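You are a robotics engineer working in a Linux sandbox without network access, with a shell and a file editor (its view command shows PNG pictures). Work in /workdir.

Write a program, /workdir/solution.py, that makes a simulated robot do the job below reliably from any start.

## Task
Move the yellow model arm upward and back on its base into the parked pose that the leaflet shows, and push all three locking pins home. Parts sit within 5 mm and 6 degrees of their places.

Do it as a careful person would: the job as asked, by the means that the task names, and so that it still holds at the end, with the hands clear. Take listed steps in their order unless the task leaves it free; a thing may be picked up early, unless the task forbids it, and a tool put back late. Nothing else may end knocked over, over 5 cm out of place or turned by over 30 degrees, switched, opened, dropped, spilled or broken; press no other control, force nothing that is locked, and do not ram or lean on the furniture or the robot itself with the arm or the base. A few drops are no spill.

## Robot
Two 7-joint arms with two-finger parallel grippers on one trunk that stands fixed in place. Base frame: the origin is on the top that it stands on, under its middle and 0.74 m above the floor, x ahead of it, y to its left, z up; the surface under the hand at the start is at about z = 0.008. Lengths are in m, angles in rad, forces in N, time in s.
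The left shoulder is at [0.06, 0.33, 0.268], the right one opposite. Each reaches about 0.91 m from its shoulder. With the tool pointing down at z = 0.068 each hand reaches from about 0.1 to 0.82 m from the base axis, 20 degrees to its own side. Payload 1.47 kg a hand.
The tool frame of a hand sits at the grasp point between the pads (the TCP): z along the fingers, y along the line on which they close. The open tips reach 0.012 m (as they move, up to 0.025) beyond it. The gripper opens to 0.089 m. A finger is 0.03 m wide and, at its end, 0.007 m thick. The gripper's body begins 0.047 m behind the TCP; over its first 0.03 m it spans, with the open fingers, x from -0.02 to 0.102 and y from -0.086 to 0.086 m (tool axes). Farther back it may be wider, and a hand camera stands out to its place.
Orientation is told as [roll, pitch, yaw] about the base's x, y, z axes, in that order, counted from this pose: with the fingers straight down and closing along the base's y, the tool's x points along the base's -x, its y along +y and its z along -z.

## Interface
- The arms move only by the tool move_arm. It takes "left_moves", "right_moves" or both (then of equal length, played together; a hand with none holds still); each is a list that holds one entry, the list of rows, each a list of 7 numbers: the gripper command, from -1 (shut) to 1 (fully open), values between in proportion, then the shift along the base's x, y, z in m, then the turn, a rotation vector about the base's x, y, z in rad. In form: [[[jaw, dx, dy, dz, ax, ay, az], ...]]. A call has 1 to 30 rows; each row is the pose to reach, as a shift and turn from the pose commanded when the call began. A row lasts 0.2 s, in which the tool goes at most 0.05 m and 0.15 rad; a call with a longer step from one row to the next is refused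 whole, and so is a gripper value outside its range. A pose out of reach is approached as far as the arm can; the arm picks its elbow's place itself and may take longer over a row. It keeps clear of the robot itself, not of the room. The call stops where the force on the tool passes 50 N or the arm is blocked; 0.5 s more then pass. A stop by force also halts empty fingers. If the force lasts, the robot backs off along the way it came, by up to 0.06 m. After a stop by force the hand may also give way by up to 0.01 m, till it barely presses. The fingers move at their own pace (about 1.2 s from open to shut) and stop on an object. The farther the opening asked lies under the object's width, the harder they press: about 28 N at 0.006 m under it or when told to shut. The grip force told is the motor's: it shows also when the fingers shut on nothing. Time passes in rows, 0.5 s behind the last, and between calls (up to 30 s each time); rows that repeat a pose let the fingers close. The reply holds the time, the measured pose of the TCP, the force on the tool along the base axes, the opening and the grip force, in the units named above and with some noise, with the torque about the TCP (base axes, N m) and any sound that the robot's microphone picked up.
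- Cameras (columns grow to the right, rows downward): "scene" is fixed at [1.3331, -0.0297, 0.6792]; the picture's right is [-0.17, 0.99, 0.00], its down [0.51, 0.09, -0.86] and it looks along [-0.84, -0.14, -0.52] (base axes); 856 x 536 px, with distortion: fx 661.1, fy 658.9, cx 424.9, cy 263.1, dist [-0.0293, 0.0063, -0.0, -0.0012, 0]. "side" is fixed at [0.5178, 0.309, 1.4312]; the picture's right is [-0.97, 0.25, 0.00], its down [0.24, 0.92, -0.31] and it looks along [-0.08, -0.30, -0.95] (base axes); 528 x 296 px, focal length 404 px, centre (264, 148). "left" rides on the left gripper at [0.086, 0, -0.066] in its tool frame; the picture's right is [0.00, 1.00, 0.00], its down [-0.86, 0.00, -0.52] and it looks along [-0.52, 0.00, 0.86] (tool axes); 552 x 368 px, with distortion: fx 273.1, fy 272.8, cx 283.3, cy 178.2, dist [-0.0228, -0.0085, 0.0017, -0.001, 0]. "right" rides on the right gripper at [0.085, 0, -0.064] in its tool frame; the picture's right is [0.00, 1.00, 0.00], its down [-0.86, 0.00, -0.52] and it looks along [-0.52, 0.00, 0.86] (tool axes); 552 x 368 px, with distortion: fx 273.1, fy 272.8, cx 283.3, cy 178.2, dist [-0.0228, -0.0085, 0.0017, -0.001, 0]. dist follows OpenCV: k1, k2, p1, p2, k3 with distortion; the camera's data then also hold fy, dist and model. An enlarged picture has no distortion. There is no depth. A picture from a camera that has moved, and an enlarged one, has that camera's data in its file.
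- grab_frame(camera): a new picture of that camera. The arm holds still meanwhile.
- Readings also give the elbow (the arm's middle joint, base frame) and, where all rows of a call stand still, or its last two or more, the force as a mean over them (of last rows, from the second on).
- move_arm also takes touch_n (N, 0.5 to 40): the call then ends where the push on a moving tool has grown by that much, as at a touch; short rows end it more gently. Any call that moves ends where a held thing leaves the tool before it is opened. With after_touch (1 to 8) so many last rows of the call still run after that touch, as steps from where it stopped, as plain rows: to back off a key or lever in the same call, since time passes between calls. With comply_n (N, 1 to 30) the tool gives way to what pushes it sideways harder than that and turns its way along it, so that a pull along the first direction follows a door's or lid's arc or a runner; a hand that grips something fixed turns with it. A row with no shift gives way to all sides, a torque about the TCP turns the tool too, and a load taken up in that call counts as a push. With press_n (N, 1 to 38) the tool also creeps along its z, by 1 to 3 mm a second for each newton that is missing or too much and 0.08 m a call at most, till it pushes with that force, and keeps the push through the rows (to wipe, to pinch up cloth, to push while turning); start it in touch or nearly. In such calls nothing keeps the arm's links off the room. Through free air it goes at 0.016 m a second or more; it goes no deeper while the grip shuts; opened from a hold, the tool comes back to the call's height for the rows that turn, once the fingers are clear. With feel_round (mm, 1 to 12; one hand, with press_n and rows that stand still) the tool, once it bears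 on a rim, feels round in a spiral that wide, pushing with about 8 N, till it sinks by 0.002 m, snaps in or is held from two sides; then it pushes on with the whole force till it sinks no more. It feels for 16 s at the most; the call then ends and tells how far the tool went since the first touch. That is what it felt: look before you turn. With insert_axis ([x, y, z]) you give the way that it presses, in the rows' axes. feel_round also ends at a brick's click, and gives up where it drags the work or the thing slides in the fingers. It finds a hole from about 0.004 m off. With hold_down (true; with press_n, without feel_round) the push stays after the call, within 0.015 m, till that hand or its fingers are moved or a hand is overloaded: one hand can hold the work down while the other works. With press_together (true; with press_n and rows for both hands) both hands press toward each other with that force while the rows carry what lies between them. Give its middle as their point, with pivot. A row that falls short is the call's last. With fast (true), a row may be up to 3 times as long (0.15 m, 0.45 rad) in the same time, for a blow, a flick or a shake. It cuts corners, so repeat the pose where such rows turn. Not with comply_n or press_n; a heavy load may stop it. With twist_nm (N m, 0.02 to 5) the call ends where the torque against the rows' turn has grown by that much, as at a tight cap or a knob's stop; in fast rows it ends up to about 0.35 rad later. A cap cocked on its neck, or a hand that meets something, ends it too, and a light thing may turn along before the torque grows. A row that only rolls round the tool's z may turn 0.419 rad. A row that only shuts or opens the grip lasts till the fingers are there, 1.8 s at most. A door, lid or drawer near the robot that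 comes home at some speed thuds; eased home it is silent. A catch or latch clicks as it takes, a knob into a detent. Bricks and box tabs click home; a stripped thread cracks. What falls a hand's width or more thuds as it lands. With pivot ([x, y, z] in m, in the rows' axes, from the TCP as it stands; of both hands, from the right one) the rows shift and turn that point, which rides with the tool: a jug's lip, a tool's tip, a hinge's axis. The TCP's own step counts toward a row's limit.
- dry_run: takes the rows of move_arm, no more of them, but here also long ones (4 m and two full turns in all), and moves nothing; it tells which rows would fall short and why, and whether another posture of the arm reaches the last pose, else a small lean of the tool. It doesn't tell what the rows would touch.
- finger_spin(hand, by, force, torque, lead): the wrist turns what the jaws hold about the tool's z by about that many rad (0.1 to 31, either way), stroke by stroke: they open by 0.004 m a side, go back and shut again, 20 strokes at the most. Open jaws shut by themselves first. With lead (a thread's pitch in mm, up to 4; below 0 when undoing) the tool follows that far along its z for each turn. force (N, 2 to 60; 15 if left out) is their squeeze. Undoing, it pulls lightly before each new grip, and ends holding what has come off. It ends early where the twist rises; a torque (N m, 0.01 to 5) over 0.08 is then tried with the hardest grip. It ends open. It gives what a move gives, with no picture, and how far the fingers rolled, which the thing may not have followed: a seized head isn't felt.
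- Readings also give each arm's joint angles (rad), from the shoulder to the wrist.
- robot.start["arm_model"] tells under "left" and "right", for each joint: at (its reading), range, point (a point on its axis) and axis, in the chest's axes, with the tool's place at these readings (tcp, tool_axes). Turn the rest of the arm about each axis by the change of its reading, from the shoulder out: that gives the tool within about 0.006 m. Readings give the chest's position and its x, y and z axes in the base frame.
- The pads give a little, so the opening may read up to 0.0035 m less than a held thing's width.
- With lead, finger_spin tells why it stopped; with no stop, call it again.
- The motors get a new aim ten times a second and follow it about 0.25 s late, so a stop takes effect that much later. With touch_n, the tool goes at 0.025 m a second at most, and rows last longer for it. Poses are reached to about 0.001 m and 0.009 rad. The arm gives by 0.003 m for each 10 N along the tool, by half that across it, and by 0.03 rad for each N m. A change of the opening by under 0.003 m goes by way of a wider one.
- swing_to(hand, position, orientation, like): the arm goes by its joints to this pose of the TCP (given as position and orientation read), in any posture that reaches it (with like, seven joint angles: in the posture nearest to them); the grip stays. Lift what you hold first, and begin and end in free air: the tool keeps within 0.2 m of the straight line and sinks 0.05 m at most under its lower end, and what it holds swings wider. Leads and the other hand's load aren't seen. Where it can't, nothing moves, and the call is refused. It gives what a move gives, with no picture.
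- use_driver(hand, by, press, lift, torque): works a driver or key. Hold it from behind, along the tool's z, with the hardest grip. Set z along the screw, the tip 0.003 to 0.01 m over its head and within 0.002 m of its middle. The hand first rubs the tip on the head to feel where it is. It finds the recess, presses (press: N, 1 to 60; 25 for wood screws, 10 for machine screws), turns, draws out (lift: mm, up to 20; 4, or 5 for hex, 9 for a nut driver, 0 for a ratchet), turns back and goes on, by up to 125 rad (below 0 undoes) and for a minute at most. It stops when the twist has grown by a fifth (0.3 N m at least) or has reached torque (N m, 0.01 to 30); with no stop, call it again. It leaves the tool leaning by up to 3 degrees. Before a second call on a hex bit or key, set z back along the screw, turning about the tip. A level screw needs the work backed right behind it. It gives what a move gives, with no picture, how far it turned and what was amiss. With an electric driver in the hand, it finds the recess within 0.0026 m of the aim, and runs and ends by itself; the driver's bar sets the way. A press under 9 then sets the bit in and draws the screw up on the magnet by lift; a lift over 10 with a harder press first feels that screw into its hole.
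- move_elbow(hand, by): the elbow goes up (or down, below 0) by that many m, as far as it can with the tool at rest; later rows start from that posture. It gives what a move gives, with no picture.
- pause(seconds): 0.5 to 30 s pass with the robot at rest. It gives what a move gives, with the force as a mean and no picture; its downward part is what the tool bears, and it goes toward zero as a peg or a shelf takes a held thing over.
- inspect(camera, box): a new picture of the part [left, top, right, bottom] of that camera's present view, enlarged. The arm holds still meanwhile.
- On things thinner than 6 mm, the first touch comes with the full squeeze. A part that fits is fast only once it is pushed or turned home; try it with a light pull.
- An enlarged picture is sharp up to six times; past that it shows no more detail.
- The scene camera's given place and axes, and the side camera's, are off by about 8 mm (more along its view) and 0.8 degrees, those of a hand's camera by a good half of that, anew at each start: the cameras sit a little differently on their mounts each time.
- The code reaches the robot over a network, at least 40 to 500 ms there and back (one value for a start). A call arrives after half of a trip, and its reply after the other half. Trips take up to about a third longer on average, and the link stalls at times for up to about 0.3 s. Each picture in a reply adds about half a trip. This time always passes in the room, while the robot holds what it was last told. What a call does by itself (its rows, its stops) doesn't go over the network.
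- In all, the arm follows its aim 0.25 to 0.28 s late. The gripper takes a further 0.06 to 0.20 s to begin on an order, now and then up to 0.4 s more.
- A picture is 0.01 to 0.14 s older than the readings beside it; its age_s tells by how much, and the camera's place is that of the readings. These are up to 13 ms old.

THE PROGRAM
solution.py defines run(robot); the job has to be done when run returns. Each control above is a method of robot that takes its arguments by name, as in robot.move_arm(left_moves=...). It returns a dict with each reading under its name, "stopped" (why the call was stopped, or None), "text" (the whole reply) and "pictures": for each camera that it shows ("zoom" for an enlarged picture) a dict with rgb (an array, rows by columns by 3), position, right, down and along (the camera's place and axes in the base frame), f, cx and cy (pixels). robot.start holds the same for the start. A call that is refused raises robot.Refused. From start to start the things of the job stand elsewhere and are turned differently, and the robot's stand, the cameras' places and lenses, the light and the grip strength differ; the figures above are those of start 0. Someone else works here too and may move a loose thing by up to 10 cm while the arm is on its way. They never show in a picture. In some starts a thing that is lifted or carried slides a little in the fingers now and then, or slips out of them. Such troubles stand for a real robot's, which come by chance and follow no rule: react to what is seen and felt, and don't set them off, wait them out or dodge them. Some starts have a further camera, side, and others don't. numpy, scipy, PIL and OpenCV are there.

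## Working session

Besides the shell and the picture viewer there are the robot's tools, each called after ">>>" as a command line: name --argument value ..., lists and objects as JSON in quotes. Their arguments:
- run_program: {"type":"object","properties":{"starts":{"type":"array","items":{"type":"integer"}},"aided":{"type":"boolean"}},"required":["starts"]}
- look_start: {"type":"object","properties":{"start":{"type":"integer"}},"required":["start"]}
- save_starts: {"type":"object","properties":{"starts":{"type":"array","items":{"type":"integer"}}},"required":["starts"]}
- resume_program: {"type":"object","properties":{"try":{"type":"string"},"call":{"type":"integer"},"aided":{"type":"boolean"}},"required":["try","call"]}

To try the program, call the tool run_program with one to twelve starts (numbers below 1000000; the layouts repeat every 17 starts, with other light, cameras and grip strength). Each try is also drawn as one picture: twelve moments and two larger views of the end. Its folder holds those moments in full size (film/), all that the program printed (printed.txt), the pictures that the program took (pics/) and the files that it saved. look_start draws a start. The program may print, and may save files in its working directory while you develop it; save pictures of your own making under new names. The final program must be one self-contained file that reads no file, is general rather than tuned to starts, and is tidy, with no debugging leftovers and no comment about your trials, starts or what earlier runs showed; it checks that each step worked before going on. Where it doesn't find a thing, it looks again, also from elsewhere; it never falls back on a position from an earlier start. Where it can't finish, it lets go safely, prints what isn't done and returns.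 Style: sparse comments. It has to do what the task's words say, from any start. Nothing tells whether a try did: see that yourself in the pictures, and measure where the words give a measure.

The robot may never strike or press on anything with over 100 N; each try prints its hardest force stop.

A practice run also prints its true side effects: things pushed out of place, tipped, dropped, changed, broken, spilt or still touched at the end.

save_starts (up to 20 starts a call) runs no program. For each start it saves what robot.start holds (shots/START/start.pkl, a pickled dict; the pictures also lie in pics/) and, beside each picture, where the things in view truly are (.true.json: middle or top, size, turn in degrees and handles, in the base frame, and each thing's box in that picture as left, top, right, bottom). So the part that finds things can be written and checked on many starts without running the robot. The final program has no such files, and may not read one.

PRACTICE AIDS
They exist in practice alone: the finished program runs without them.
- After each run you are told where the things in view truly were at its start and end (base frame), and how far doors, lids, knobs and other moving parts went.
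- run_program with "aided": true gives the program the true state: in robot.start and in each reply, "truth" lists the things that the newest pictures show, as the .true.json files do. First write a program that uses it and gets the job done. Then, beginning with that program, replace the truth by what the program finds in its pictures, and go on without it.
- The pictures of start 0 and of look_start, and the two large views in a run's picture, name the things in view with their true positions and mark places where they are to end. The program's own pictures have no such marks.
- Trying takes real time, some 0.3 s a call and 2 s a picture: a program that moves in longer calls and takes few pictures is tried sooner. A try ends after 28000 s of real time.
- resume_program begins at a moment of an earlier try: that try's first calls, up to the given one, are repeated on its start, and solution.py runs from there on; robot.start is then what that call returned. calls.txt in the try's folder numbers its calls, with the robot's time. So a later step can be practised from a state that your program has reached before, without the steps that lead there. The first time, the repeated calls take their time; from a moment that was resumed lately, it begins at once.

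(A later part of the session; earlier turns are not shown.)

```bash
cd /workdir; cat src/d_vision.py
```

```text
# ---------------------------------------------------------------- seeing

CAMERAS = ("scene", "side", "left", "right")


def yellowness(rgb):
    r, g, b = np.moveaxis(rgb, -1, 0)
    return (np.minimum(r, 1.25 * g) - b - np.maximum(g - 1.05 * r, 0) * 2) / (np.maximum(r, g) + 10)


def redness(rgb):
    r, g, b = np.moveaxis(rgb, -1, 0)
    return (r - np.maximum(g, b) - np.maximum(g - b, 0)) / (r + 28)


def sample(image, uv):
    flat = uv.reshape(-1, uv.shape[-2], 2).astype(np.float32)
    values = cv2.remap(image, flat, None, cv2.INTER_LINEAR, borderMode=cv2.BORDER_REPLICATE)
    return values.reshape(uv.shape[:-1] + image.shape[2:])


class View:
    """A picture with its camera, and the screens: solids that may hide things in it."""

    def __init__(self, picture, camera, screens=()):
        self.camera, self.screens = camera, list(screens)
        self.rgb = picture["rgb"].astype(np.float32)
        self.size = np.array(self.rgb.shape[1::-1])
        turn = np.column_stack([picture[k] for k in ("right", "down", "along")])
        self.frame = self.told = pose(picture["position"], rot(rotvec(turn)))
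        self.focal = np.array([picture["f"], picture.get("fy", picture["f"])], float)
        self.centre = np.array([picture["cx"], picture["cy"]], float)
        self.dist = np.array(picture.get("dist", np.zeros(5)), float)

    def correct(self, error):
        self.frame = self.told @ pose(error[:3], rot(error[3:]))
        return self

    @property
    def eye(self):
        return self.frame[:3, 3]

    def scale(self, point):
        """Pixels a metre at a point."""
        return self.focal[0] / max((point - self.eye) @ self.frame[:3, 2], 0.02)

    def project(self, points):
        q = (points - self.eye) @ self.frame[:3, :3]
        x, y = np.moveaxis(q[..., :2] / np.maximum(q[..., 2:], 1e-3), -1, 0)
        k1, k2, p1, p2 = self.dist[:4]
        r = np.minimum(x * x + y * y, 2.5)
        gain = 1 + k1 * r + k2 * r * r
        bent = np.stack([x * gain + 2 * p1 * x * y + p2 * (r + 2 * x * x),
                         y * gain + 2 * p2 * x * y + p1 * (r + 2 * y * y)], -1)
        return bent * self.focal + self.centre

    def rays(self, uv):
        flat = ((np.asarray(uv, float) - self.centre) / self.focal).reshape(-1, 1, 2)
        straight = cv2.undistortPoints(flat, np.eye(3), self.dist)[:, 0]
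        return unit(np.c_[straight, np.ones(len(straight))] @ self.frame[:3, :3].T)

    def inside(self, uv, border=0):
        return ((uv >= border) & (uv <= self.size - 1 - border)).all(-1)

    def shows(self, points):
        """Which points are in the picture and not behind a screen."""
        clear = first_hit(self.screens, self.eye, unit(points - self.eye), np.linalg.norm(points - self.eye, axis=1)) < 0
        return clear & self.inside(self.project(points), 4)

    def miss(self, point, through):
        """How far a point is from the line of sight through another."""
        return np.linalg.norm(cross(unit(through - self.eye), point - self.eye))


def outline_marks(view, solids, spacing):
    """Points on the visible outlines: solid, place, pixel, outward normal, and the colours on both sides."""
    found = []
    for i, solid in enumerate(solids):
        q = (solid.corners - view.eye) @ view.frame[:3, :3]
        if q[:, 2].min() < 0.02:
            continue
        flat = q[:, :2] / q[:, 2:] * view.focal
        a = ConvexHull(flat).vertices
        b = np.roll(a, -1)
        run = np.r_[0, np.cumsum(np.linalg.norm(flat[b] - flat[a], axis=1))]
        at = np.arange(min(spacing, run[-1]) / 2, run[-1], spacing)
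        j = np.searchsorted(run, at) - 1
        edge = solid.corners[b[j]] - solid.corners[a[j]]
        points = solid.corners[a[j]] + edge * ((at - run[j]) / np.diff(run)[j])[:, None]
        uv = view.project(points)
        along = unit(view.project(points + edge * 1e-3) - uv)
        found.append(np.c_[np.full(len(at), i), points, uv, along[:, 1], -along[:, 0]])
    marks = np.vstack(found + [np.zeros((0, 8))])
    marks = marks[view.inside(marks[:, 4:6], 4)]
    index, uv, normal = marks[:, 0].astype(int), marks[:, 4:6], marks[:, 6:8]
    world = solids + view.screens
    colours = np.array([s.colour for s in world] + ["G"])
    steps = np.array([-0.06, -0.3, 0.3, 0.6])[:, None, None] * spacing
    hits = first_hit(world, view.eye, view.rays(uv + normal * steps)).reshape(4, -1) if len(uv) else np.zeros((4, 0), int)
    own, inner, outer, beyond = colours[hits]
    keep = (hits[0] == index) & (inner == own) & (outer != own) & (beyond == outer)
    return index[keep], marks[keep, 1:4], uv[keep], normal[keep], own[keep], outer[keep]


def edge_offsets(view, uv, normal, inner, outer, reach):
    """How far along each normal the picture shows the expected edge, and whether it shows one."""
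    t = np.arange(-np.ceil(reach) - 2, np.ceil(reach) + 2.01, 0.5)
    profile = gaussian_filter1d(sample(view.rgb, uv[:, None] + t[:, None] * normal[:, None]), 1.4, axis=1)
    change = np.linalg.norm(np.gradient(profile, axis=1), axis=2)
    strength = plain = change / (profile.mean(2) + 15) * 0.6
    for colour, feature in (("K", -np.log(profile.mean(2) + 15)),
                            ("Y", 2 * np.clip(yellowness(profile), 0.15, 0.8)),
                            ("R", 2 * np.clip(redness(profile), 0.1, 0.7))):
        sign = ((outer == colour) * 1.0 - (inner == colour))[:, None]
        strength = np.where(sign != 0, sign * np.gradient(feature, axis=1) + 0.4 * (colour == "R") * plain, strength)
    strength[:, np.abs(t) > reach] = 0
    rows = np.arange(len(uv))
    j = (strength * np.exp(-0.5 * (t / reach) ** 2)).argmax(1)
    seen = strength[rows, j] > 0.03
    j = np.where(np.abs(np.arange(len(t)) - j[:, None]) <= 2, change, 0).argmax(1).clip(1, len(t) - 2)
    a, b, c = change[rows, j - 1], change[rows, j], change[rows, j + 1]
    return t[j] + 0.5 * np.clip(0.5 * (a - c) / np.minimum(a - 2 * b + c, -1e-6), -1, 1), seen


class Fit:
    """Parameters of jointed parts, fitted so that their outlines lie on the edges in some views.

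    The parts named as shiny count only once the search is narrow, as their gleams would mislead it.
    """

    def __init__(self, parts, arrange, mean, cov, views, reaches, grain, start=None, shiny=()):
        root = np.linalg.cholesky(cov)
        links = np.array([link for link, _ in parts])
        self.x = np.array(mean if start is None else start, float)
        self.cov, self.names, self.good = cov, np.array([]), np.array([], bool)
        for reach in reaches:
            frames = np.array(arrange(self.x))
            solids = [solid.at(frames[link]) for link, solid in parts]
            data, names, shown = [], [], []
            for view in views:
                pixel = max(1.0, grain * view.scale(frames[0][:3, 3]))
                index, points, uv, normal, inner, outer = outline_marks(view, solids, 5 * pixel)
                if len(index):
                    offset, seen = edge_offsets(view, uv, normal, inner, outer, reach * pixel)
                    local = inv(frames)[links[index]] @ np.c_[points, np.ones(len(index))][..., None]
                    data.append((view, links[index], local, uv + offset[:, None] * normal, normal / pixel))
                    names += [solids[i].name for i in index]
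                    shown += [found and (reach < 5 or solids[i].name not in shiny) for found, i in zip(seen, index)]
            if not data:
                return

            def misses(x):
                at = np.array(arrange(x))
                return np.concatenate([((v.project((at[k] @ p)[:, :3, 0]) - edge) * n).sum(1) for v, k, p, edge, n in data])

            miss = misses(self.x)
            J = np.column_stack([(misses(self.x + column * 1e-3) - miss) * 1e3 for column in root.T])
            drift, step = np.linalg.solve(root, self.x - mean), np.zeros(len(mean))
            for _ in range(8):
                weight = np.array(shown) / (1 + ((miss + J @ step) / (0.2 * reach)) ** 2) / 4
                information = J.T @ (J * weight[:, None]) + np.eye(len(mean))
                step = np.linalg.solve(information, -J.T @ (weight * miss) - drift)
            self.x = self.x + root @ step
            self.cov = root @ inv(information) @ root.T
            self.names, self.good = np.array(names), np.array(shown) & (np.abs(miss + J @ step) < 1)
        arrange(self.x)

    def support(self, *names):
        """The share of these parts' outline that the pictures bear out."""
        chosen = np.isin(self.names, names)
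        return self.good[chosen].sum() / (chosen.sum() + 4)


def colour_marks():
    """Points on the model's yellow parts and on its dark parts, in its working pose."""
    frames = link_frames(np.r_[0, 0, 0, 0, WORKING])
    yellow = np.vstack([place(frames[1], np.c_[circle(0, 0, 0.036, 6), np.full(6, 0.066)]),
                        place(frames[1], np.insert(circle(0, 0.128, 0.034, 5), 1, -0.014, axis=1)),
                        place(frames[2], np.outer([0.04, 0.07, 0.1, 0.13], EZ) + [0.017, 0.012, 0]),
                        place(frames[2], np.outer([0.04, 0.07, 0.1, 0.13], EZ) + [-0.017, 0.012, 0]),
                        place(frames[3], np.insert(circle(0, 0, 0.034, 6), 1, -0.014, axis=1)),
                        place(frames[3], np.outer(np.linspace(0.05, 0.12, 6), EZ) - 0.014 * EY)])
    dark = np.vstack([np.c_[circle(0, 0, 0.075, 10), np.full(10, 0.025)], place(frames[4], [[0, 0.012, 0.03]] * 2)])
    return np.vstack([yellow, dark]), len(yellow)


MARKS, YELLOW_MARKS = colour_marks()


def colour_match(view):
    """A function that tells how well the picture's colours agree with the marks, for rows of their pixels."""
    blur = 0.005 * view.focal[0] / np.linalg.norm(view.eye - [0.4, 0, 0.1])
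    yellow = (yellowness(view.rgb) > 0.45) * 1.0
    dark = np.maximum(view.rgb.max(2) < 0.5 * np.median(view.rgb), 0.6 * yellow)
    yellow, dark = (cv2.GaussianBlur(np.float32(mask), (0, 0), blur) for mask in (yellow, dark))

    def match(uv):
        shown = np.hstack([sample(yellow, uv[:, :YELLOW_MARKS]), sample(dark, uv[:, YELLOW_MARKS:])])
        return (shown * view.inside(uv)).mean(1)

    return match


def search_model(views):
    """Rough places (x, y, z, yaw) at which the model's colours agree with the pictures, best first."""
    matches = [colour_match(view) for view in views]

    def score(places):
        world = MARKS @ rot(np.outer(places[:, 2], EZ)).transpose(0, 2, 1) + (places * (1, 1, 0))[:, None]
        return sum(match(view.project(world)) * (1 if view.camera == "scene" else 0.4)
                   for view, match in zip(views, matches))

    grid = np.mgrid[0.1:0.8:0.015, -0.55:0.5:0.015, 0:2 * np.pi:12 * DEG].reshape(3, -1).T
    scores = np.concatenate([score(part) for part in np.array_split(grid, 40)])
    for _ in range(25):
        best = grid[scores.argmax()]
        scores[(np.abs(grid[:, :2] - best[:2]).max(1) < 0.02) & (np.cos(grid[:, 2] - best[2]) > 0.95)] = 0
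        yield np.r_[best[:2], 0, best[2]]


class Scene:
    """What is known of the model (place and joints) and of the errors of the cameras' mounts."""

    @classmethod
    def locate(cls, views):
        for where in search_model(views):
            scene = cls(where)
            fit = scene.fit(views, (16, 12, 10, 8, 6, 4))
            fit = scene.fit(views, (12, 8, 6, 4, 3, 2, 2), scene.aimed(fit.x, views))
            if min(fit.support("upper"), fit.support("elbow", "fore"), fit.support("block", "flange")) > 0.6:
                scene.accept(fit)
                return scene
        return None

    def __init__(self, where):
        self.x = np.r_[where, WORKING, np.zeros(24)]
        fixed, riding = [0.008, 0.008, 0.012] + [0.012] * 3, [0.005, 0.005, 0.007] + [0.007] * 3
        self.cov = np.diag(np.r_[0.03, 0.03, 0.002, 0.2, [2 * DEG] * 4, fixed, fixed, riding, riding] ** 2)

    @property
    def joints(self):
        return self.x[4:8]

    @property
    def frames(self):
        return link_frames(self.x)

    @staticmethod
    def mount(camera):
        return np.arange(6) + 8 + 6 * CAMERAS.index(camera)

    def correct(self, view, x=None):
        return view.correct((self.x if x is None else x)[self.mount(view.camera)])

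    def aimed(self, x, views):
        """These values with each fixed camera panned and tilted till its colours agree with the model's place."""
        x, turns = x.copy(), np.mgrid[-0.05:0.05:0.002, -0.05:0.05:0.002].reshape(2, -1).T
        for name, view in {view.camera: view for view in views if view.camera not in HANDS}.items():
            uv = self.correct(view, x).project(place(link_frames(x)[0], MARKS))
            pan, tilt = turns[colour_match(view)(uv + turns[:, None] * view.focal).argmax()]
            x[self.mount(name)] += (0, 0, 0, tilt, -pan, 0)
        return x

    def expect(self, joint, angle):
        """A joint was moved, which may have shifted the others a little."""
        self.x[4 + joint] = angle
        self.cov[4:8, 4:8] += np.diag((np.array([3, 1.5, 1.5, 2]) * DEG) ** 2)
        self.cov[4 + joint, 4 + joint] += (5 * DEG) ** 2

    def fit(self, views, reaches, start=None):
        def arrange(x):
            for view in views:
                self.correct(view, x)
            return link_frames(x)

        return Fit(MODEL, arrange, self.x, self.cov, views, reaches, 0.5 * MM, start)

    def accept(self, fit):
        self.x, self.cov = fit.x, fit.cov + np.diag(np.r_[[1e-4] * 4, [1e-3] * 4, [1e-4] * 24] ** 2)


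def red_heads(view):
    """Red blobs of about a pin head's size: where each lies if it is on the table, and where by its size."""
    mask = cv2.morphologyEx(np.uint8(redness(cv2.blur(view.rgb, (2, 2))) > 0.3), cv2.MORPH_CLOSE, np.ones((3, 3)))
    cv2.drawContours(mask, cv2.findContours(mask, cv2.RETR_EXTERNAL, cv2.CHAIN_APPROX_SIMPLE)[0], -1, 1, -1)
    depth = cv2.distanceTransform(mask, cv2.DIST_L2, cv2.DIST_MASK_PRECISE)
    pixels = np.argwhere(mask)[:, ::-1]
    inset = depth[mask > 0]
    heads = []
    while len(pixels) and inset.max() > 1.9:
        radius, away = inset.max(), np.linalg.norm(pixels - pixels[inset.argmax()], axis=1)
        ray = view.rays(pixels[(away < 1.4 * radius) & (inset > 0.45 * radius)].mean(0))[0]
        keep = away > 1.7 * radius + 2
        pixels, inset = pixels[keep], inset[keep]
        if ray[2] < -0.15:
            head = view.eye + ray * (HEAD_R - view.eye[2]) / ray[2]
            size = radius / view.scale(head) / HEAD_R
            if 0.55 < size < 1.6:
                heads.append((head, view.eye + (head - view.eye) / max(size, 1)))
    return heads


def pin_pose(head, direction):
    """A pin's frame, with x as nearly downward as it can be."""
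    return pose(head, axes(direction, -EZ) if abs(direction[2]) < 0.99 else square_to(direction))


def fit_pin(view, start, spread, reaches, shiny=()):
    """The pin pose near the start that fits the view, and the fit. Spread: x, y, z, roll, pitch."""
    def nudged(x):
        return start @ pose(x[:3], rot(np.r_[x[3:], 0]))

    fit = Fit([(0, s) for s in PIN], lambda x: [nudged(x)], np.zeros(5), np.diag(np.square(spread)),
              [view], reaches, 0.22 * MM, shiny=shiny)
    return nudged(fit.x), fit


def shaft_evidence(view, head, ways):
    """How clearly a streak as wide as a shaft runs from the head in each direction."""
    smooth = np.log(cv2.GaussianBlur(view.rgb, (0, 0), max(0.6, 0.25 * MM * view.scale(head))) + 15)
    along, across = np.arange(20, 50) * MM, np.arange(-6, 6.1, 0.5) * MM
    sides = unit(cross(ways, head - view.eye))
    strips = head + ways[:, None, None] * along[:, None, None] + sides[:, None, None] * across[:, None]
    profiles = sample(smooth, view.project(strips)).reshape(len(ways), 3, 10, -1, 3).mean(2)
    steps = np.abs(np.diff(profiles, axis=2)).mean(3)
    streak = np.minimum(steps[..., :12].sum(2), steps[..., 12:].sum(2))
    return np.where(view.shows(strips[:, 5::10, 12].reshape(-1, 3)).reshape(-1, 3), streak, 0.12).min(1)


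def loose_pin(view, near):
    """The pose of the pin whose head shows about there, or None. Most pins lie flat on the table."""
    heads = [h for h in red_heads(view) if view.miss(near, h[0]) < 0.02]
    if not heads:
        return None
    low, high = min(heads, key=lambda h: view.miss(near, h[0]))
    azimuth, found = np.arange(0, 360, 2) * DEG, []
    for head, rise, count, penalty in ((low, 0, 3, 0), (high, 0, 1, 0.05), (low, -20, 1, 0.15), (low, 15, 1, 0.15),
                                       (high, 40, 2, 0.2), (high, -45, 2, 0.2), (low, 89, 1, 0.15)):
        if found and max(found)[0] > 1.2:
            break
        ways = rot(np.outer(azimuth, EZ)) @ rot(-rise * DEG * EY) @ EX
        streak = shaft_evidence(view, head, ways)
        for _ in range(count):
            start = pin_pose(head, ways[streak.argmax()])
            streak[np.cos(azimuth - azimuth[streak.argmax()]) > 0.97] = 0
            pin, fit = fit_pin(view, start, (0.003, 0.004, 0.004, 0.3, 0.08), (12, 8, 6, 5, 5, 3), ("shaft", "tip"))
            shaft = 0.3 if rise > 80 else shaft_evidence(view, pin[:3, 3], pin[None, :3, 2])[0]
            found.append((fit.support("head") + 0.8 * shaft / (shaft + 0.2) - penalty, len(found), pin))
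    worth, _, pin = max(found)
    if worth < 0.85:
        return None
    head, way = pin[:3, 3], pin[:3, 2]
    below = [s.high[2] for s in view.screens if gap(np.r_[head[:2], s.high[2]][None], 0, [s]) < 0.001]
    resting = max([0] + [z for z in below if z < head[2]])
    resting += HEAD_R * np.hypot(*way[:2]) + HEAD_HALF * max(abs(way[2]) - 0.1, 0)
    if abs(head[2] - resting) < 0.003 + 0.01 * (view.eye[2] - head[2]):
        head = view.eye + (head - view.eye) * (resting - view.eye[2]) / (head[2] - view.eye[2])
    return pin_pose(head, way)


def held_pin(view, tool, grasp):
    """The pin's pose in the tool frame, which the pads keep in their middle plane; None if it isn't seen."""
    found = []
    for slides, pitches, loose in (((0,), range(-8, 9, 4), 0.002), ((-8, -4, 0, 4, 8), range(-32, 33, 4), 0.005)):
        for slide, pitch in product(slides, pitches):
            start = tool @ grasp @ pose((slide * MM, 0, 0), rot(pitch * DEG * EY))
            pin, fit = fit_pin(view, start, (loose, 0.0007, loose, 0.012, 0.05), (12, 8, 5, 3, 2))
            worth = (2 * fit.support("head") + fit.support("shaft") + 2 * fit.support("tip")) / 5
            found.append((worth - 0.001 * abs(pitch), len(found), pin))
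        if max(found)[0] > 0.6:
            break
    worth, _, pin = max(found)
    pin, flat = inv(tool) @ pin, np.array([1, 0, 1])
    return pose(pin[:3, 3] * flat, axes(pin[:3, 2] * flat, grasp[:3, 0])) if worth > 0.4 else None


def seated_depth(view, hole):
    """How deep a pin is in a hole, from where its head shows; None if no head shows on the hole's line."""
    red = redness(view.rgb) > 0.33
    best = (0.6, None)
    for depth in np.arange(0.008, SHAFT + 0.0021, 0.001):
        outline = cv2.convexHull(np.int32(view.project(place(hole, PIN[0].corners + (depth - PIN_TIP) * EZ))))
        head = cv2.fillConvexPoly(np.zeros(red.shape, np.uint8), outline, 1) > 0
        if head.any() and red[head].mean() > best[0]:
            best = (red[head].mean(), depth)
    if best[1] is None:
        return None
    slant = np.linalg.norm(cross(unit(hole[:3, 3] - view.eye), hole[:3, 2]))
    return SHAFT if (SHAFT - best[1]) * slant < 0.002 else best[1]


def rack_holes(view, model):
    """Dark round spots on the bench at the height of the rack's top."""
    grid = np.moveaxis(np.mgrid[-650:100, -450:270, 34:35][..., 0], 0, -1) * MM
    points = place(model, grid)
    uv = view.project(points)
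    light = cv2.GaussianBlur(sample(view.rgb.mean(2), uv) * view.inside(uv), (0, 0), 1.2) + 5
    ring = np.array([np.roll(light, shift, (0, 1)) for shift in circle(0, 0, 9, 12).round().astype(int)])
    contrast = np.float32(ring.min(0) / light * (ring.min(0) > 0.7 * ring.max(0)))
    count, labels = cv2.connectedComponents(np.uint8(contrast > 1.5))
    return [points[labels == i].mean(0) for i in range(1, count) if (labels == i).sum() > 12]


def find_rack(view, holes):
    """The rack's pose from two or three of its holes and the rim of its top, or None."""
    rim = np.array([(x, y, 0, np.sign(y)) for x in range(-60, 61, 8) for y in (-30, 30)]
                   + [(x, y, np.sign(x), 0) for x in (-70, 70) for y in range(-21, 22, 3)], float)
    probes = np.insert(rim[:, :2] + rim[:, 2:] * np.array([-7, -2.5, 2.5])[:, None, None], 2, 34, axis=2) * MM
    best = (0.5, None)
    for a, b in permutations(holes, 2):
        if abs(np.linalg.norm(b - a) - RACK_PITCH) > 0.002 and abs(np.linalg.norm(b - a) - 2 * RACK_PITCH) > 0.003:
            continue
        rack = pose((a + unit(b - a) * RACK_PITCH) * (1, 1, 0), axes(EZ, b - a))
        points, spots = place(rack, probes), place(rack, RACK_HOLES)
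        shown = view.shows(points[2])
        deep, inner, outer = np.log(sample(cv2.blur(view.rgb, (2, 2)), view.project(points)) + 15)
        edge = np.linalg.norm(outer - inner, axis=1) > 0.03 + 1.5 * np.linalg.norm(inner - deep, axis=1)
        dark = np.linalg.norm(spots[:, None] - holes, axis=2).min(1) < 0.003
        worth = edge[shown].sum() / (shown.sum() + 6) + (0.2 if dark.all() else -0.1 * view.shows(spots[~dark]).sum())
        best = max(best, (worth, rack), key=lambda found: found[0])
    return best[1]
```

```bash
cd /workdir; cat src/e_plan.py
```

```text
# ---------------------------------------------------------------- planning the hands' work

HOVER, LIFT, BITE = 0.08, 0.06, 0.0072
SHUT_TIP = fingertip(0)
PALM_OPENING = 0.051


class Push:
    """One way for a hand to work a joint of the model: a contact that rides on a link."""

    # Link, fingertip's place on it, way off the contact, turn of the fingers, and how far to overdrive.
    CONTACTS = {
        (UPPER, 1): (2, (0.0388, 0.004, 0.115), EX, EZ, 3 * DEG),
        (FORE, -1): (3, (-0.0302, -0.022, 0.1), -EX, EZ, 2.3 * DEG),
        (WRIST, 1): (4, (0, 0.004, 0.033), 0 * EX, EZ, 0.5 * DEG),
        (TURRET, -1): (4, (0, 0.024, 0.033), EY, EZ, 0.3 * DEG),
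        (TURRET, 1): (2, (0, 0.028, 0.17), EY, EZ, 1.5 * DEG)}

    def __init__(self, state, joint, flip, lean):
        self.state, self.joint = state[:8].copy(), joint
        way = 1 if PARKED[joint] > state[4 + joint] else -1
        way = way if (joint, way) in self.CONTACTS else -way
        self.link, tip, self.off, x, over = self.CONTACTS[joint, way]
        self.opening = PALM_OPENING if joint == WRIST else 0
        turn = axes(-EY, x * flip) @ rot(lean * EY)
        corner = np.array([-PAD_HALF * np.sign(turn[1, 0].round(6)), 0, SHUT_TIP])
        self.contact = pose(tip - turn @ corner, turn)
        first, last = state[4 + joint], PARKED[joint] + way * over
        self.angles = np.linspace(first, last, int(abs(last - first) / (4 * DEG)) + 2)

    def at(self, angle, off=0.0, out=0.0):
        self.state[4 + self.joint] = angle
        return link_frames(self.state)[self.link] @ moved(self.contact, self.off * off + EY * out)

    @property
    def approach(self):
        return [self.at(self.angles[0], 0.006, out) for out in (0.08, 0)]

    @property
    def sweep(self):
        return [self.at(angle) for angle in self.angles]

    @property
    def retreat(self):
        return self.away_from(self.at(PARKED[self.joint]))

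    def away_from(self, tool):
        near, far = (tool @ inv(self.contact) @ moved(self.contact, self.off * 0.006 + EY * out) for out in (0, 0.05))
        return [near, far, far @ pose(-0.06 * EZ)]

    def fits(self):
        for angle in np.linspace(self.angles[0], PARKED[self.joint], 5):
            poses = [self.at(angle, 0.004, out) for out in (0, 0.015, 0.04)]
            if tool_gap(poses, self.opening, model_solids(self.state)).min() < 0.001:
                return False
        return True


class Grasp:
    """A way to hold a pin: its pose in the tool frame, and the hand's roll about it from straight above.

    Tilt leans the hand back from the tip, and side 1 has the tip under the hand's camera.
    With ends, the pads take the pin by its two ends, the tip on that side.
    """

    def __init__(self, tilt, side=-1, roll=0, along=0.0, play=0.007, ends=0, cost=0.0):
        self.roll = roll * DEG
        self.cost = cost + abs(roll) * 0.05 + abs(along) * 40 + (0.007 - play) * 100
        self.width = PIN_LENGTH if ends else 2 * (HEAD_R if along < 0.02 else SHAFT_R)
        self.opening = self.width + 2 * play
        flip = -1 if tilt < 0 else 1
        t, side = abs(tilt) * DEG, side * flip
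        way, down = np.array([side * np.cos(t), 0, np.sin(t)]), np.array([-side * np.sin(t), 0, np.cos(t)])
        bite = BITE if abs(roll) > 30 else BITE - (self.opening / 2 + 0.007) * abs(np.sin(self.roll))
        length = min(2 * PAD_HALF / np.cos(t), bite / max(np.sin(t) * np.cos(t), 1e-6))
        corner = np.array([-side * PAD_HALF, 0, fingertip(self.width)])
        middle = corner - down * bite + way * (length / 2 - bite * np.tan(t) - flip * along)
        self.pin = pose(middle - ends * EY * SHAFT / 2, axes(ends * EY if ends else flip * way, down))

    def tool(self, pin):
        return pin @ pose(R=rot(self.roll * EZ)) @ inv(self.pin)


def cheapest_first(grasps):
    return sorted(grasps, key=lambda grasp: grasp.cost)


# With the tip away from the camera, it looks along the pin and shows well where the tip is.
INSERTING = cheapest_first(
    Grasp(tilt, -1, roll, along, play, cost=cost) for tilt, cost in ((20, 0), (10, 0.2), (30, 0.3))
    for roll, along, play in ((0, 0, 0.007), (0, 0, 0.004), (0, -0.004, 0.004), (6, 0, 0.004), (-6, 0, 0.004)))
SHIFTING = cheapest_first(
    [Grasp(tilt, side, roll, along, play, cost=abs(tilt) * 0.015)
     for tilt in (0, 20, 35, -20, -35) for side in (1, -1) for along in (0, 0.007, -0.007, 0.014, 0.031, 0.042)
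     for roll, play in ((0, 0.007), (0, 0.003), (10, 0.003), (-10, 0.003)) if tilt == 0 or not 0.01 < along < 0.02]
    + [Grasp(0, side, roll, 0, 0.003, cost=1.5) for side in (1, -1) for roll in (15, -15)]
    + [Grasp(tilt, side, 0, along, play, ends, 0.7 + tilt * 0.015)
       for tilt, along in ((0, 0), (0, 0.012), (0, -0.012), (20, 0), (35, 0), (45, 0)) for side in (1, -1)
       for ends in (1, -1) for play in (0.006, 0.003)])
STANDING = [Grasp(tilt, side, roll, along) for tilt in (-45, -55, 45) for along in (0.005, 0)
            for side in (1, -1) for roll in range(45, 360, 54)]


def held_width(held):
    return PIN_LENGTH if abs(held[1, 2]) > 0.5 else 2 * HEAD_R


def pick_poses(tool):
    """Above the pin, at it, and lifted: beside the post, slantwise from under its bracket."""
    from_post = tool[:3, 3] * (1, 1, 0)
    aside = 0.04 * unit(from_post) * (np.linalg.norm(from_post) < 0.125)
    return [tool @ pose(-HOVER * EZ), tool, moved(tool, LIFT * EZ + aside)]


def nudges(pin, way, solids):
    """Poses in which the shut fingers slide a pin 4 cm this way, upright ones first."""
    leans = [(0, 0)] + list(product((20, 35, 50), range(0, 360, 45)))
    for (lean, toward), spin, aside in product(leans, (0, 90, 180, 270), (0, 0.01, -0.01)):
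        R = rot(lean * DEG * rot(toward * DEG * EZ) @ way) @ axes(-EZ, rot((spin + 90) * DEG * EZ) @ way)
        corners = box(-16, 16, -7, 7, 0, 0) @ R.T
        low = corners[corners[:, 2] < corners[:, 2].min() + 0.002].mean(0)
        tool = pose(pin[:3, 3] - 0.006 * EZ + aside * cross(EZ, way) - low - SHUT_TIP * R[:, 2], R)
        behind = [moved(tool, -back * way) for back in np.arange(0.008, 0.09, 0.004)]
        touching = np.flatnonzero(tool_gap(behind, 0, pin_solids(pin)) < 0.002)
        if not len(touching) or touching[-1] + 1 == len(behind):
            continue
        start = behind[touching[-1] + 1]
        end, clear = moved(start, 0.044 * way), moved(start, 0.036 * way)
        poses = [start @ pose(-HOVER * EZ), start, end, clear, clear @ pose(-HOVER * EZ)]
        if (tool_gap(poses[1:3], 0, solids).min() > 0.0015 and tool_gap(dense(poses, 0.01), 0, solids).min() > 0.0015
                and tool_gap(dense(poses[:2], 0.01), 0, pin_solids(pin)).min() > 0.001):
            yield poses


def carry_routes(start, end, held, model):
    """Ways to carry a pin between two tool poses, those that keep it low first; the hand may turn either way round."""
    a, b = (start @ held)[:3, 3], (end @ held)[:3, 3]
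    turn = end[:3, :3] @ start[:3, :3].T
    quaternion = Rotation.from_matrix(turn).as_quat()
    yaw = (2 * np.arctan2(quaternion[2], quaternion[3]) + np.pi) % (2 * np.pi) - np.pi
    lean = rotvec(rot(-yaw * EZ) @ turn)
    beside, off_post = place(model, (-0.17, 0.11, 0)), a + 0.08 * unit(a * (1, 1, 0))
    vias = [(a + b) / 2, np.r_[(a + b)[:2] / 2, 0.13], beside + 0.1 * EZ, beside + 0.15 * EZ, off_post]
    timings = [(0, 1), (0, 0.5), (0.4, 1)]
    styles = list(product(vias, timings))
    if b[2] > a[2] + 0.04:
        styles = [(beside + height * EZ, (0, 0.5)) for height in (a[2], 0.1)] + styles

    def route(via, yaw, timing):
        poses = []
        for share in np.linspace(0, 1, 11):
            turned = np.interp(share, timing, (0, 1))
            R = rot(turned * yaw * EZ) @ rot(np.interp(share, (timing[0], 1), (0, 1)) * lean) @ start[:3, :3]
            head = [np.interp(share, (0, 0.5, 1), c) for c in zip(a, via, b)]
            poses.append(pose(head - R @ held[:3, 3], R))
        return poses

    for way in (yaw, yaw - 2 * np.pi * np.sign(yaw))[:1 + (abs(yaw) > 0.9)]:
        yield (route(via, way, timing) for via, timing in styles)


def best_carry(hand, postures, start, end, after, held, solids, model):
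    """The cheapest carry from these postures at the start: cost, index of the posture, poses. None if there is none."""
    found = []
    if not hand.options([end] + after, solids):
        return None
    for routes in carry_routes(start, end, held, model):
        chances = 3
        for extra, route in enumerate(routes):
            poses = dense(route, 0.025, 0.2)
            free = tool_gap(poses, held_width(held), solids + [hand.arm.column], held, 0.012)
            if (free < np.minimum(0.008, max(free[0], 0) + 0.001 * np.arange(len(free)) - 0.0005)).any():
                continue
            rated = hand.rate(postures, route + after, solids)
            for cost, first, _ in rated[:1]:
                turning = sum(np.linalg.norm(rotvec(B[:3, :3] @ A[:3, :3].T)) for A, B in zip(route, route[1:]))
                found.append((cost + 0.04 * extra + 0.1 * turning, np.abs(postures - first).sum(1).argmin(), route))
            chances -= 1
            if rated or not chances:
                break
    return min(found, key=lambda f: f[0], default=None)


class Insertion:
    """Tool poses for putting a held pin into a hole, with the hand at some angle round it."""

    def __init__(self, hole, angle, held):
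        self.hole, self.angle, self.held = hole, angle, held
        corners = np.array([[x, 0, fingertip(2 * HEAD_R)] for x in (PAD_HALF, -PAD_HALF)])
        self.lead = place(inv(held), corners)[:, 2].max() - HEAD_HALF
        self.depth = SHAFT - max(self.lead, 0) - 0.007

    def at(self, depth, aside=(0, 0)):
        return self.hole @ pose(R=rot(self.angle * EZ)) @ pose((*aside, depth - PIN_TIP)) @ inv(self.held)

    def reached(self, tool):
        return place(inv(self.hole) @ tool @ self.held, PIN_TIP * EZ)[2]

    def pusher(self):
        """The same for the shut fingers' leading edge on the back of the head."""
        edge = max(([x, 0, SHUT_TIP] for x in (PAD_HALF, -PAD_HALF)), key=lambda p: p @ self.held[:3, 2])
        turn = self.held[:3, :3]
        return Insertion(self.hole, self.angle, pose(edge + turn @ (-0.002, 0, HEAD_HALF), turn))

    def gap(self, solids):
        push = self.pusher()
        return min(tool_gap([self.at(d) for d in (self.depth, 0.01, -0.01, -0.04)], 0.028, solids).min(),
                   tool_gap([push.at(d) for d in (SHAFT + 0.002, 0.02)], 0, solids).min())
```

```bash
cd /workdir; sed -n 1,340p src/f_job.py
```

```text
# ---------------------------------------------------------------- the job

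MOST_STEPS, MOST_SETBACKS = 45, 16


class Job:
    def __init__(self, robot):
        self.robot, self.state = robot, robot.start
        self.hands = self.left, self.right = [Hand(self, name) for name in HANDS]
        self.lenses = {name: View(picture, name) for name, picture in robot.start["pictures"].items()}
        self.mounts = {hand.name: inv(hand.pose) @ self.lenses[hand.name].told for hand in self.hands}
        self.scene, self.rack = None, None
        self.calibrated, self.failed = set(), set()
        self.pins, self.glimpsed = [], []
        self.tried, self.entered, self.home = {}, {}, set()
        self.unsure, self.setbacks = False, 0

    # -------- what is where

    @property
    def model(self):
        return self.scene.frames[0]

    def hole(self, index):
        _, link, mouth, way = HOLES[index]
        return self.scene.frames[link] @ pose(mouth, square_to(way))

    def seated(self, index):
        return self.hole(index) @ pose((self.entered[index] - PIN_TIP) * EZ)

    def body(self, hand):
        return hand.arm.solids(hand.joints, hand.width)

    def obstacles(self, hand, without=None, roaming=False, model=True):
        """What a hand must keep off. A roaming hand also stays above all loose things, wherever they are."""
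        solids = [s.at(self.model) for s in FIXTURES] + POST + self.body(self.hands[hand is self.left])
        solids.append(TABLE.at(moved(self.model, 0.03 * roaming * EZ)))
        solids += model_solids(self.scene.x) if model else []
        solids += [RACK.at(self.rack)] if self.rack is not None else []
        solids += [s for pin in self.pins if pin is not without for s in pin_solids(pin)]
        return solids + [s for index in self.entered for s in pin_solids(self.seated(index))]

    # -------- looking

    def lens(self, camera):
        lens = self.lenses[camera]
        if camera in HANDS:
            lens.told = self.hands[HANDS.index(camera)].pose @ self.mounts[camera]
        return self.scene.correct(lens) if self.scene else lens

    def look(self, camera, points=None, margin=0.0):
        """A new picture, enlarged round the points as far as that helps."""
        lens, zoom = self.lens(camera), None
        if points is not None:
            uv = lens.project(np.array(points)).clip(0, lens.size)
            span = (np.ptp(uv, axis=0) + 2 * margin * lens.scale(np.mean(points, 0))) / lens.size
            half = lens.size * max(span.max(), 1 / 6) / 2
            if span.max() < 0.85:
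                middle = ((uv.min(0) + uv.max(0)) / 2).clip(half, lens.size - half)
                zoom = [int(v) for v in np.r_[middle - half, middle + half]]
        reply = self.robot.inspect(camera=camera, box=zoom) if zoom else self.robot.grab_frame(camera=camera)
        view = View(reply["pictures"]["zoom" if zoom else camera], camera, self.screens(camera))
        return self.scene.correct(view) if self.scene else view

    def screens(self, camera):
        return [s for hand in self.hands for s in self.body(hand) if camera != hand.name or s.name != "camera"] + POST

    def look_at_model(self, camera):
        return self.look(camera, np.vstack([s.corners for s in model_solids(self.scene.x)[1:]]), 0.02)

    def go_to_one_of(self, hand, poses):
        """Take the hand to the easiest of the poses."""
        solids = self.obstacles(hand, roaming=True)
        ways = []
        for rank, T in enumerate(poses):
            if tool_gap([T], hand.width, solids + [hand.arm.column])[0] > 0.025:
                ways += [(cost + 0.05 * rank, q, T) for cost, q, _ in hand.options([T], solids)[:1]]
            if ways and min(way[0] for way in ways) < 0.7:
                break
        if not ways:
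            raise Trouble(f"the {hand.name} hand can't get to where it should go")
        _, q, T = min(ways, key=lambda way: way[0])
        hand.swing(q, solids)
        hand.go([T], settle=1)

    def view_from(self, hand, target, distance, azimuth, elevation, rolls=(0, 45, -45, 90, -90, 135, -135, 180)):
        """Point a hand's camera at a place of the model frame, from about this direction (degrees)."""
        poses = []
        for turn, rise, back in ((0, 0, 0), (20, 0, 0), (-20, 10, 0), (0, -20, 0), (0, 15, 0.06), (180, -20, 0.06)):
            a, e = (azimuth + turn) * DEG, (elevation + rise) * DEG
            out, right = np.array([np.cos(a) * np.cos(e), np.sin(a) * np.cos(e), np.sin(e)]), rot(a * EZ) @ EY
            camera = self.model @ pose(target + out * (distance + back), axes(-out, right))
            poses += [camera @ pose(R=rot(roll * DEG * EZ) @ rot(-0.1 * EX)) @ inv(HAND_CAMERA) for roll in rolls]
        self.go_to_one_of(hand, poses)

    def stow(self, hand):
        """Take a hand up and out of the other's way."""
        base, outward = hand.arm.points[0] * (1, 1, 0), 90 if hand is self.left else 25
        poses = []
        for heading, reach, height in ((0, 0.48, 0.45), (10, 0.45, 0.5), (-20, 0.4, 0.5), (-10, 0.5, 0.55)):
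            way = self.model[:3, :3] @ rot((outward + heading) * DEG * EZ) @ EX
            poses += [pose(base + reach * way + height * EZ, axes(-EZ, rot(a * DEG * EZ) @ way)) for a in (-90, 90, 0)]
        self.go_to_one_of(hand, poses)

    # -------- finding the model

    def find_model(self):
        views = [View(picture, name, self.screens(name)) for name, picture in self.robot.start["pictures"].items()]
        self.scene = Scene.locate(views)
        for hand in self.hands:
            hand.move([moved(hand.aim, 0.07 * EZ)])
        if self.scene is None:
            views += [self.look(name) for name in self.lenses]
            self.scene = Scene.locate(views)
        if self.scene is None:
            raise Trouble("the model arm is not to be seen")
        self.stow(self.right)
        for azimuth, elevation, rolls in ((165, 60, (180, 135, -135, 90)), (140, 35, (90, 60, 120)),
                                          (120, 35, (-90, -60, -120)), (115, 20, (0, 30, -30))):
            try:
                self.view_from(self.left, (0.06, 0.03, 0.12), 0.36, azimuth, elevation, rolls)
            except Trouble:
                continue
            views.append(self.look_at_model("left"))
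        views += [self.look_at_model(name) for name in self.lenses if name not in HANDS]
        scene = Scene.locate(views)
        if scene is None or np.diag(scene.cov)[:3].max() > 0.001 ** 2:
            raise Trouble("the model arm could not be measured")
        self.scene = scene
        self.calibrated.add(self.left)

    def calibrate(self, hand):
        if hand in self.calibrated:
            return
        views = []
        for azimuth, elevation, rolls in ((-150, 50, (0, 45, -45, 180)), (170, 45, (90, -90, 135, -135))):
            self.view_from(hand, (0, 0, 0.13), 0.36, azimuth, elevation, rolls)
            views.append(self.look_at_model(hand.name))
        fit = self.scene.fit(views, (24, 16, 12, 8, 6, 4, 3, 2))
        if fit.support("upper", "elbow", "block") < 0.5:
            raise Trouble(f"the {hand.name} camera does not show the model as expected")
        self.scene.accept(fit)
        self.calibrated.add(hand)

    def measure_joints(self):
        """Fit the joints to new pictures; failing that, look from elsewhere and search each joint's range."""
        groups = (("disc", "upright"), ("upper",), ("elbow", "fore"), ("wrist", "palm"))

        def worth(fit):
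            return min(fit.support(*names) for names in groups)

        views = [self.look_at_model("left"), self.look_at_model("scene")]
        fit = self.scene.fit(views, (12, 8, 6, 4, 3, 2))
        if worth(fit) < 0.45:
            self.view_from(self.left, (0.04, 0.02, 0.18), 0.42, 100 + self.scene.joints[TURRET] / DEG, 20)
            views.append(self.look_at_model("left"))
            fit = self.scene.fit(views, (12, 8, 6, 4, 3, 2))
        for joint in (TURRET, UPPER, FORE, WRIST) * 2:
            if worth(fit) >= 0.45:
                break
            self.scene.cov[4 + joint, 4 + joint] += 1
            for angle in np.linspace(WORKING[joint], PARKED[joint], 7):
                start = fit.x.copy()
                start[4 + joint] = angle
                other = self.scene.fit(views, (16, 12, 8, 6, 4, 3, 2), start)
                fit = other if other.good.mean() > fit.good.mean() else fit
        if worth(fit) < 0.3:
            raise Trouble("the model's joints could not be measured")
        self.scene.accept(fit)

    # -------- parking the model

    def unparked(self):
        """The joints that are out of place, in the leaflet's order. One that has its pin in is in place."""
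        off = np.abs(self.scene.joints - PARKED) > np.array([1.2, 1.0, 1.0, 3.0]) * DEG
        return [j for j in (UPPER, FORE, WRIST, TURRET) if off[j] and j not in [LOCKED_BY[i] for i in self.entered]]

    def work_joint(self, joint):
        hand = self.left
        fixed = self.obstacles(hand, model=False) + model_solids(self.scene.x)[:3]
        fixed = [s for s in fixed if s.name not in ("head", "shaft", "tip")]
        ways = []
        for lean in np.array([0, 25, -25, 40, -40]) * DEG:
            for flip in (1, -1):
                push = Push(self.scene.x, joint, flip, lean)
                poses = push.approach + push.sweep + push.retreat
                if push.fits() and tool_gap(dense(poses), push.opening, fixed).min() > 0.004:
                    ways += [(cost + abs(lean), q, push) for cost, q, _ in hand.options(poses, fixed)[:1]]
            if ways and min(way[0] for way in ways) < 1.2:
                break
        if not ways:
            raise Trouble(f"the hand can't get at the {JOINT_NAMES[joint]}")
        _, q, push = min(ways, key=lambda way: way[0])
        hand.grip(push.opening)
        hand.swing(q, self.obstacles(hand, roaming=True))
        hand.go([push.approach[0], push.at(push.angles[0], 0.006, 0.04)], step=0.02)
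        retreat = None
        try:
            hand.go(push.approach[1:], step=0.005, touch_n=6)
            if joint == WRIST:
                hand.grip(0.034)
            hand.move(push.sweep, step=0.009, turn=0.075, touch_n=22)
            if np.linalg.norm(hand.pose[:3, 3] - push.sweep[-1][:3, 3]) < 0.02:
                retreat = push.retreat
            self.scene.expect(joint, PARKED[joint])
        finally:
            hand.grip(push.opening)
            retreat = retreat or push.away_from(hand.pose)
            hand.move(retreat[:1], step=0.005)
            hand.move(retreat[1:], step=0.02, settle=2)

    def park(self, joint):
        try:
            self.work_joint(joint)
        finally:
            self.measure_joints()

    # -------- finding the pins

    def heads_in(self, view):
        """Red heads on the bench, leaving out the leaflet's drawings and the pins that are in."""
        decoys = [s.at(self.model) for s in FIXTURES if s.name != "pallet"] + model_solids(self.scene.x)[3:]
        heads = []
        for head, _ in red_heads(view):
            x, y, _ = place(inv(self.model), head)
            seated = any(view.miss(self.seated(i)[:3, 3], head) < 0.018 for i in self.entered)
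            if x > -0.7 and -0.56 < y < 0.27 and not seated and first_hit(decoys, view.eye, unit([head - view.eye]))[0] < 0:
                heads.append(head)
        return heads

    def measure_pin(self, hand, head, blinds):
        view = self.look(hand.name, [head], 0.06)
        view.screens += blinds
        return loose_pin(view, head)

    def scan(self, hand, target=None):
        """Bring the pins and the rack up to date from where the hand is; the target pin is measured afresh."""
        view, blinds = self.look(hand.name), model_solids(self.scene.x)
        view.screens += blinds
        holes = rack_holes(view, self.model)
        rack = find_rack(view, holes)
        if rack is None and self.rack is not None:
            spots = place(self.rack, RACK_HOLES)
            gone = all(np.linalg.norm(hole - spot) > 0.005 for hole in holes for spot in spots)
            rack = None if gone and view.shows(spots).sum() > 1 else self.rack
        self.rack = rack
        if rack is not None:
            blinds.append(RACK.at(rack))
            view.screens.append(blinds[-1])
        heads, unseen, seen = self.heads_in(view), [], []
        for pin in self.pins:
            if pin is not target and any(view.miss(pin[:3, 3], head) < 0.004 for head in heads):
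                seen.append(pin)
            elif pin is not target and not view.shows(pin[:3, 3] + np.vstack([np.eye(3), -EX, -EY]) * HEAD_R).all():
                unseen.append(pin)
        for head in heads:
            if not any(view.miss(pin[:3, 3], head) < 0.013 for pin in seen + unseen):
                pin = self.measure_pin(hand, head, blinds)
                self.glimpsed += [head] if pin is None else []
                seen += [] if pin is None else [pin]
        self.pins = seen + unseen[:max(len(HOLES) - len(self.entered) - len(seen), 0)]

    def survey(self):
        """Look over the bench until the rack and all loose pins are known."""
        def unknown(heads):
            for head in heads:
                if not any(np.linalg.norm(pin[:3, 3] - head) < 0.02 for pin in self.pins):
                    yield place(inv(self.model), head)

        def places():
            yield (-0.26, 0.09, 0)
            yield from unknown(self.glimpsed[:3])
            for camera in self.lenses:
                yield from unknown([] if camera in HANDS else self.heads_in(self.look(camera))[:4])
            for target in ((-0.2, -0.12, 0), (-0.36, 0.16, 0), (0.05, 0.14, 0), (-0.42, -0.05, 0), (-0.08, -0.16, 0)):
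                self.glimpsed = []
                yield target
                yield from unknown(self.glimpsed[:3])

        self.glimpsed = []
        for target in places():
            try:
                self.view_from(self.left, target, 0.36, 90, 85, (0, 90, -90, 180, 45, -45, 135, -135))
            except Trouble:
                continue
            self.scan(self.left)
            if self.rack is not None and len(self.pins) + len(self.entered) >= len(HOLES):
                return

    # -------- planning for the pins

    def picks(self, hand, pin, grasps):
        """The grasps by which the hand can pick a pin up, each with its poses and the postures that serve."""
        solids = self.obstacles(hand, without=pin) + [hand.arm.column]
        ground = [s for s in solids if s.name in ("table", "plate")]
        others = [s for s in solids if s not in ground]
        for grasp in grasps:
            if (hand, grasp, *np.round(pin[:2, 3] / 0.02)) in self.failed:
                continue
            poses = pick_poses(grasp.tool(pin))
            if min(tool_gap(poses[1:2], width, ground)[0] for width in (grasp.opening, grasp.width)) < 0.0006:
                continue
            if (tool_gap(poses[1:2], grasp.opening, others)[0] < 0.0015
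                    or tool_gap(dense(poses[:2], 0.01), grasp.opening, others).min() < 0.0015
                    or tool_gap(dense(poses[1:], 0.015)[1:], grasp.width, others, grasp.pin).min() < 0):
                continue
            options = hand.options(poses, solids[:-1])[:8]
            if options:
                yield grasp, poses, options

    def plan_insertion(self, pin, index):
        """The best way to pick this pin and put it straight into a hole: cost, grasp, posture, insertion, carry."""
        hand, solids, plans = self.left, self.obstacles(self.left, without=pin), []
        tilts = set()
        for grasp, poses, options in self.picks(hand, pin, INSERTING):
            if (tilt := round(grasp.pin[2, 2], 2)) in tilts:
                continue
            tilts.add(tilt)
            lifted = np.array([last for _, _, last in options])
            for angle in np.arange(0, 360, 30) * DEG:
                insertion = Insertion(self.hole(index), angle, grasp.pin)
                front, deep = insertion.at(-0.04), insertion.at(insertion.depth)
                gap = -1 if front[2, 2] > 0.1 else insertion.gap(solids)
                carry = gap > 0.0025 and best_carry(hand, lifted, poses[2], front, [deep], grasp.pin, solids, self.model)
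                if carry:
                    cost, k, route = carry
                    cost += grasp.cost + 0.7 * options[k][0] + 200 * max(0.005 - gap, 0)
                    plans.append((cost, grasp, options[k][1], insertion, route))
            if plans and min(plan[0] for plan in plans) < 2:
                break
        return min(plans, key=lambda plan: plan[0], default=None)

    def low_things(self, without):
        solids = self.obstacles(self.left, without) + [self.left.arm.column]
        return [s for s in solids if s.low[2] < 0.06 and s.name != "table"]

    def merit(self, spots, things):
        """How well spots suit a pin: roomy, handy for the left hand and back from the bench's edge."""
        x, y, _ = place(inv(self.model), spots).T
        from_base = np.linalg.norm((spots - self.left.arm.points[0])[:, :2], axis=1)
```

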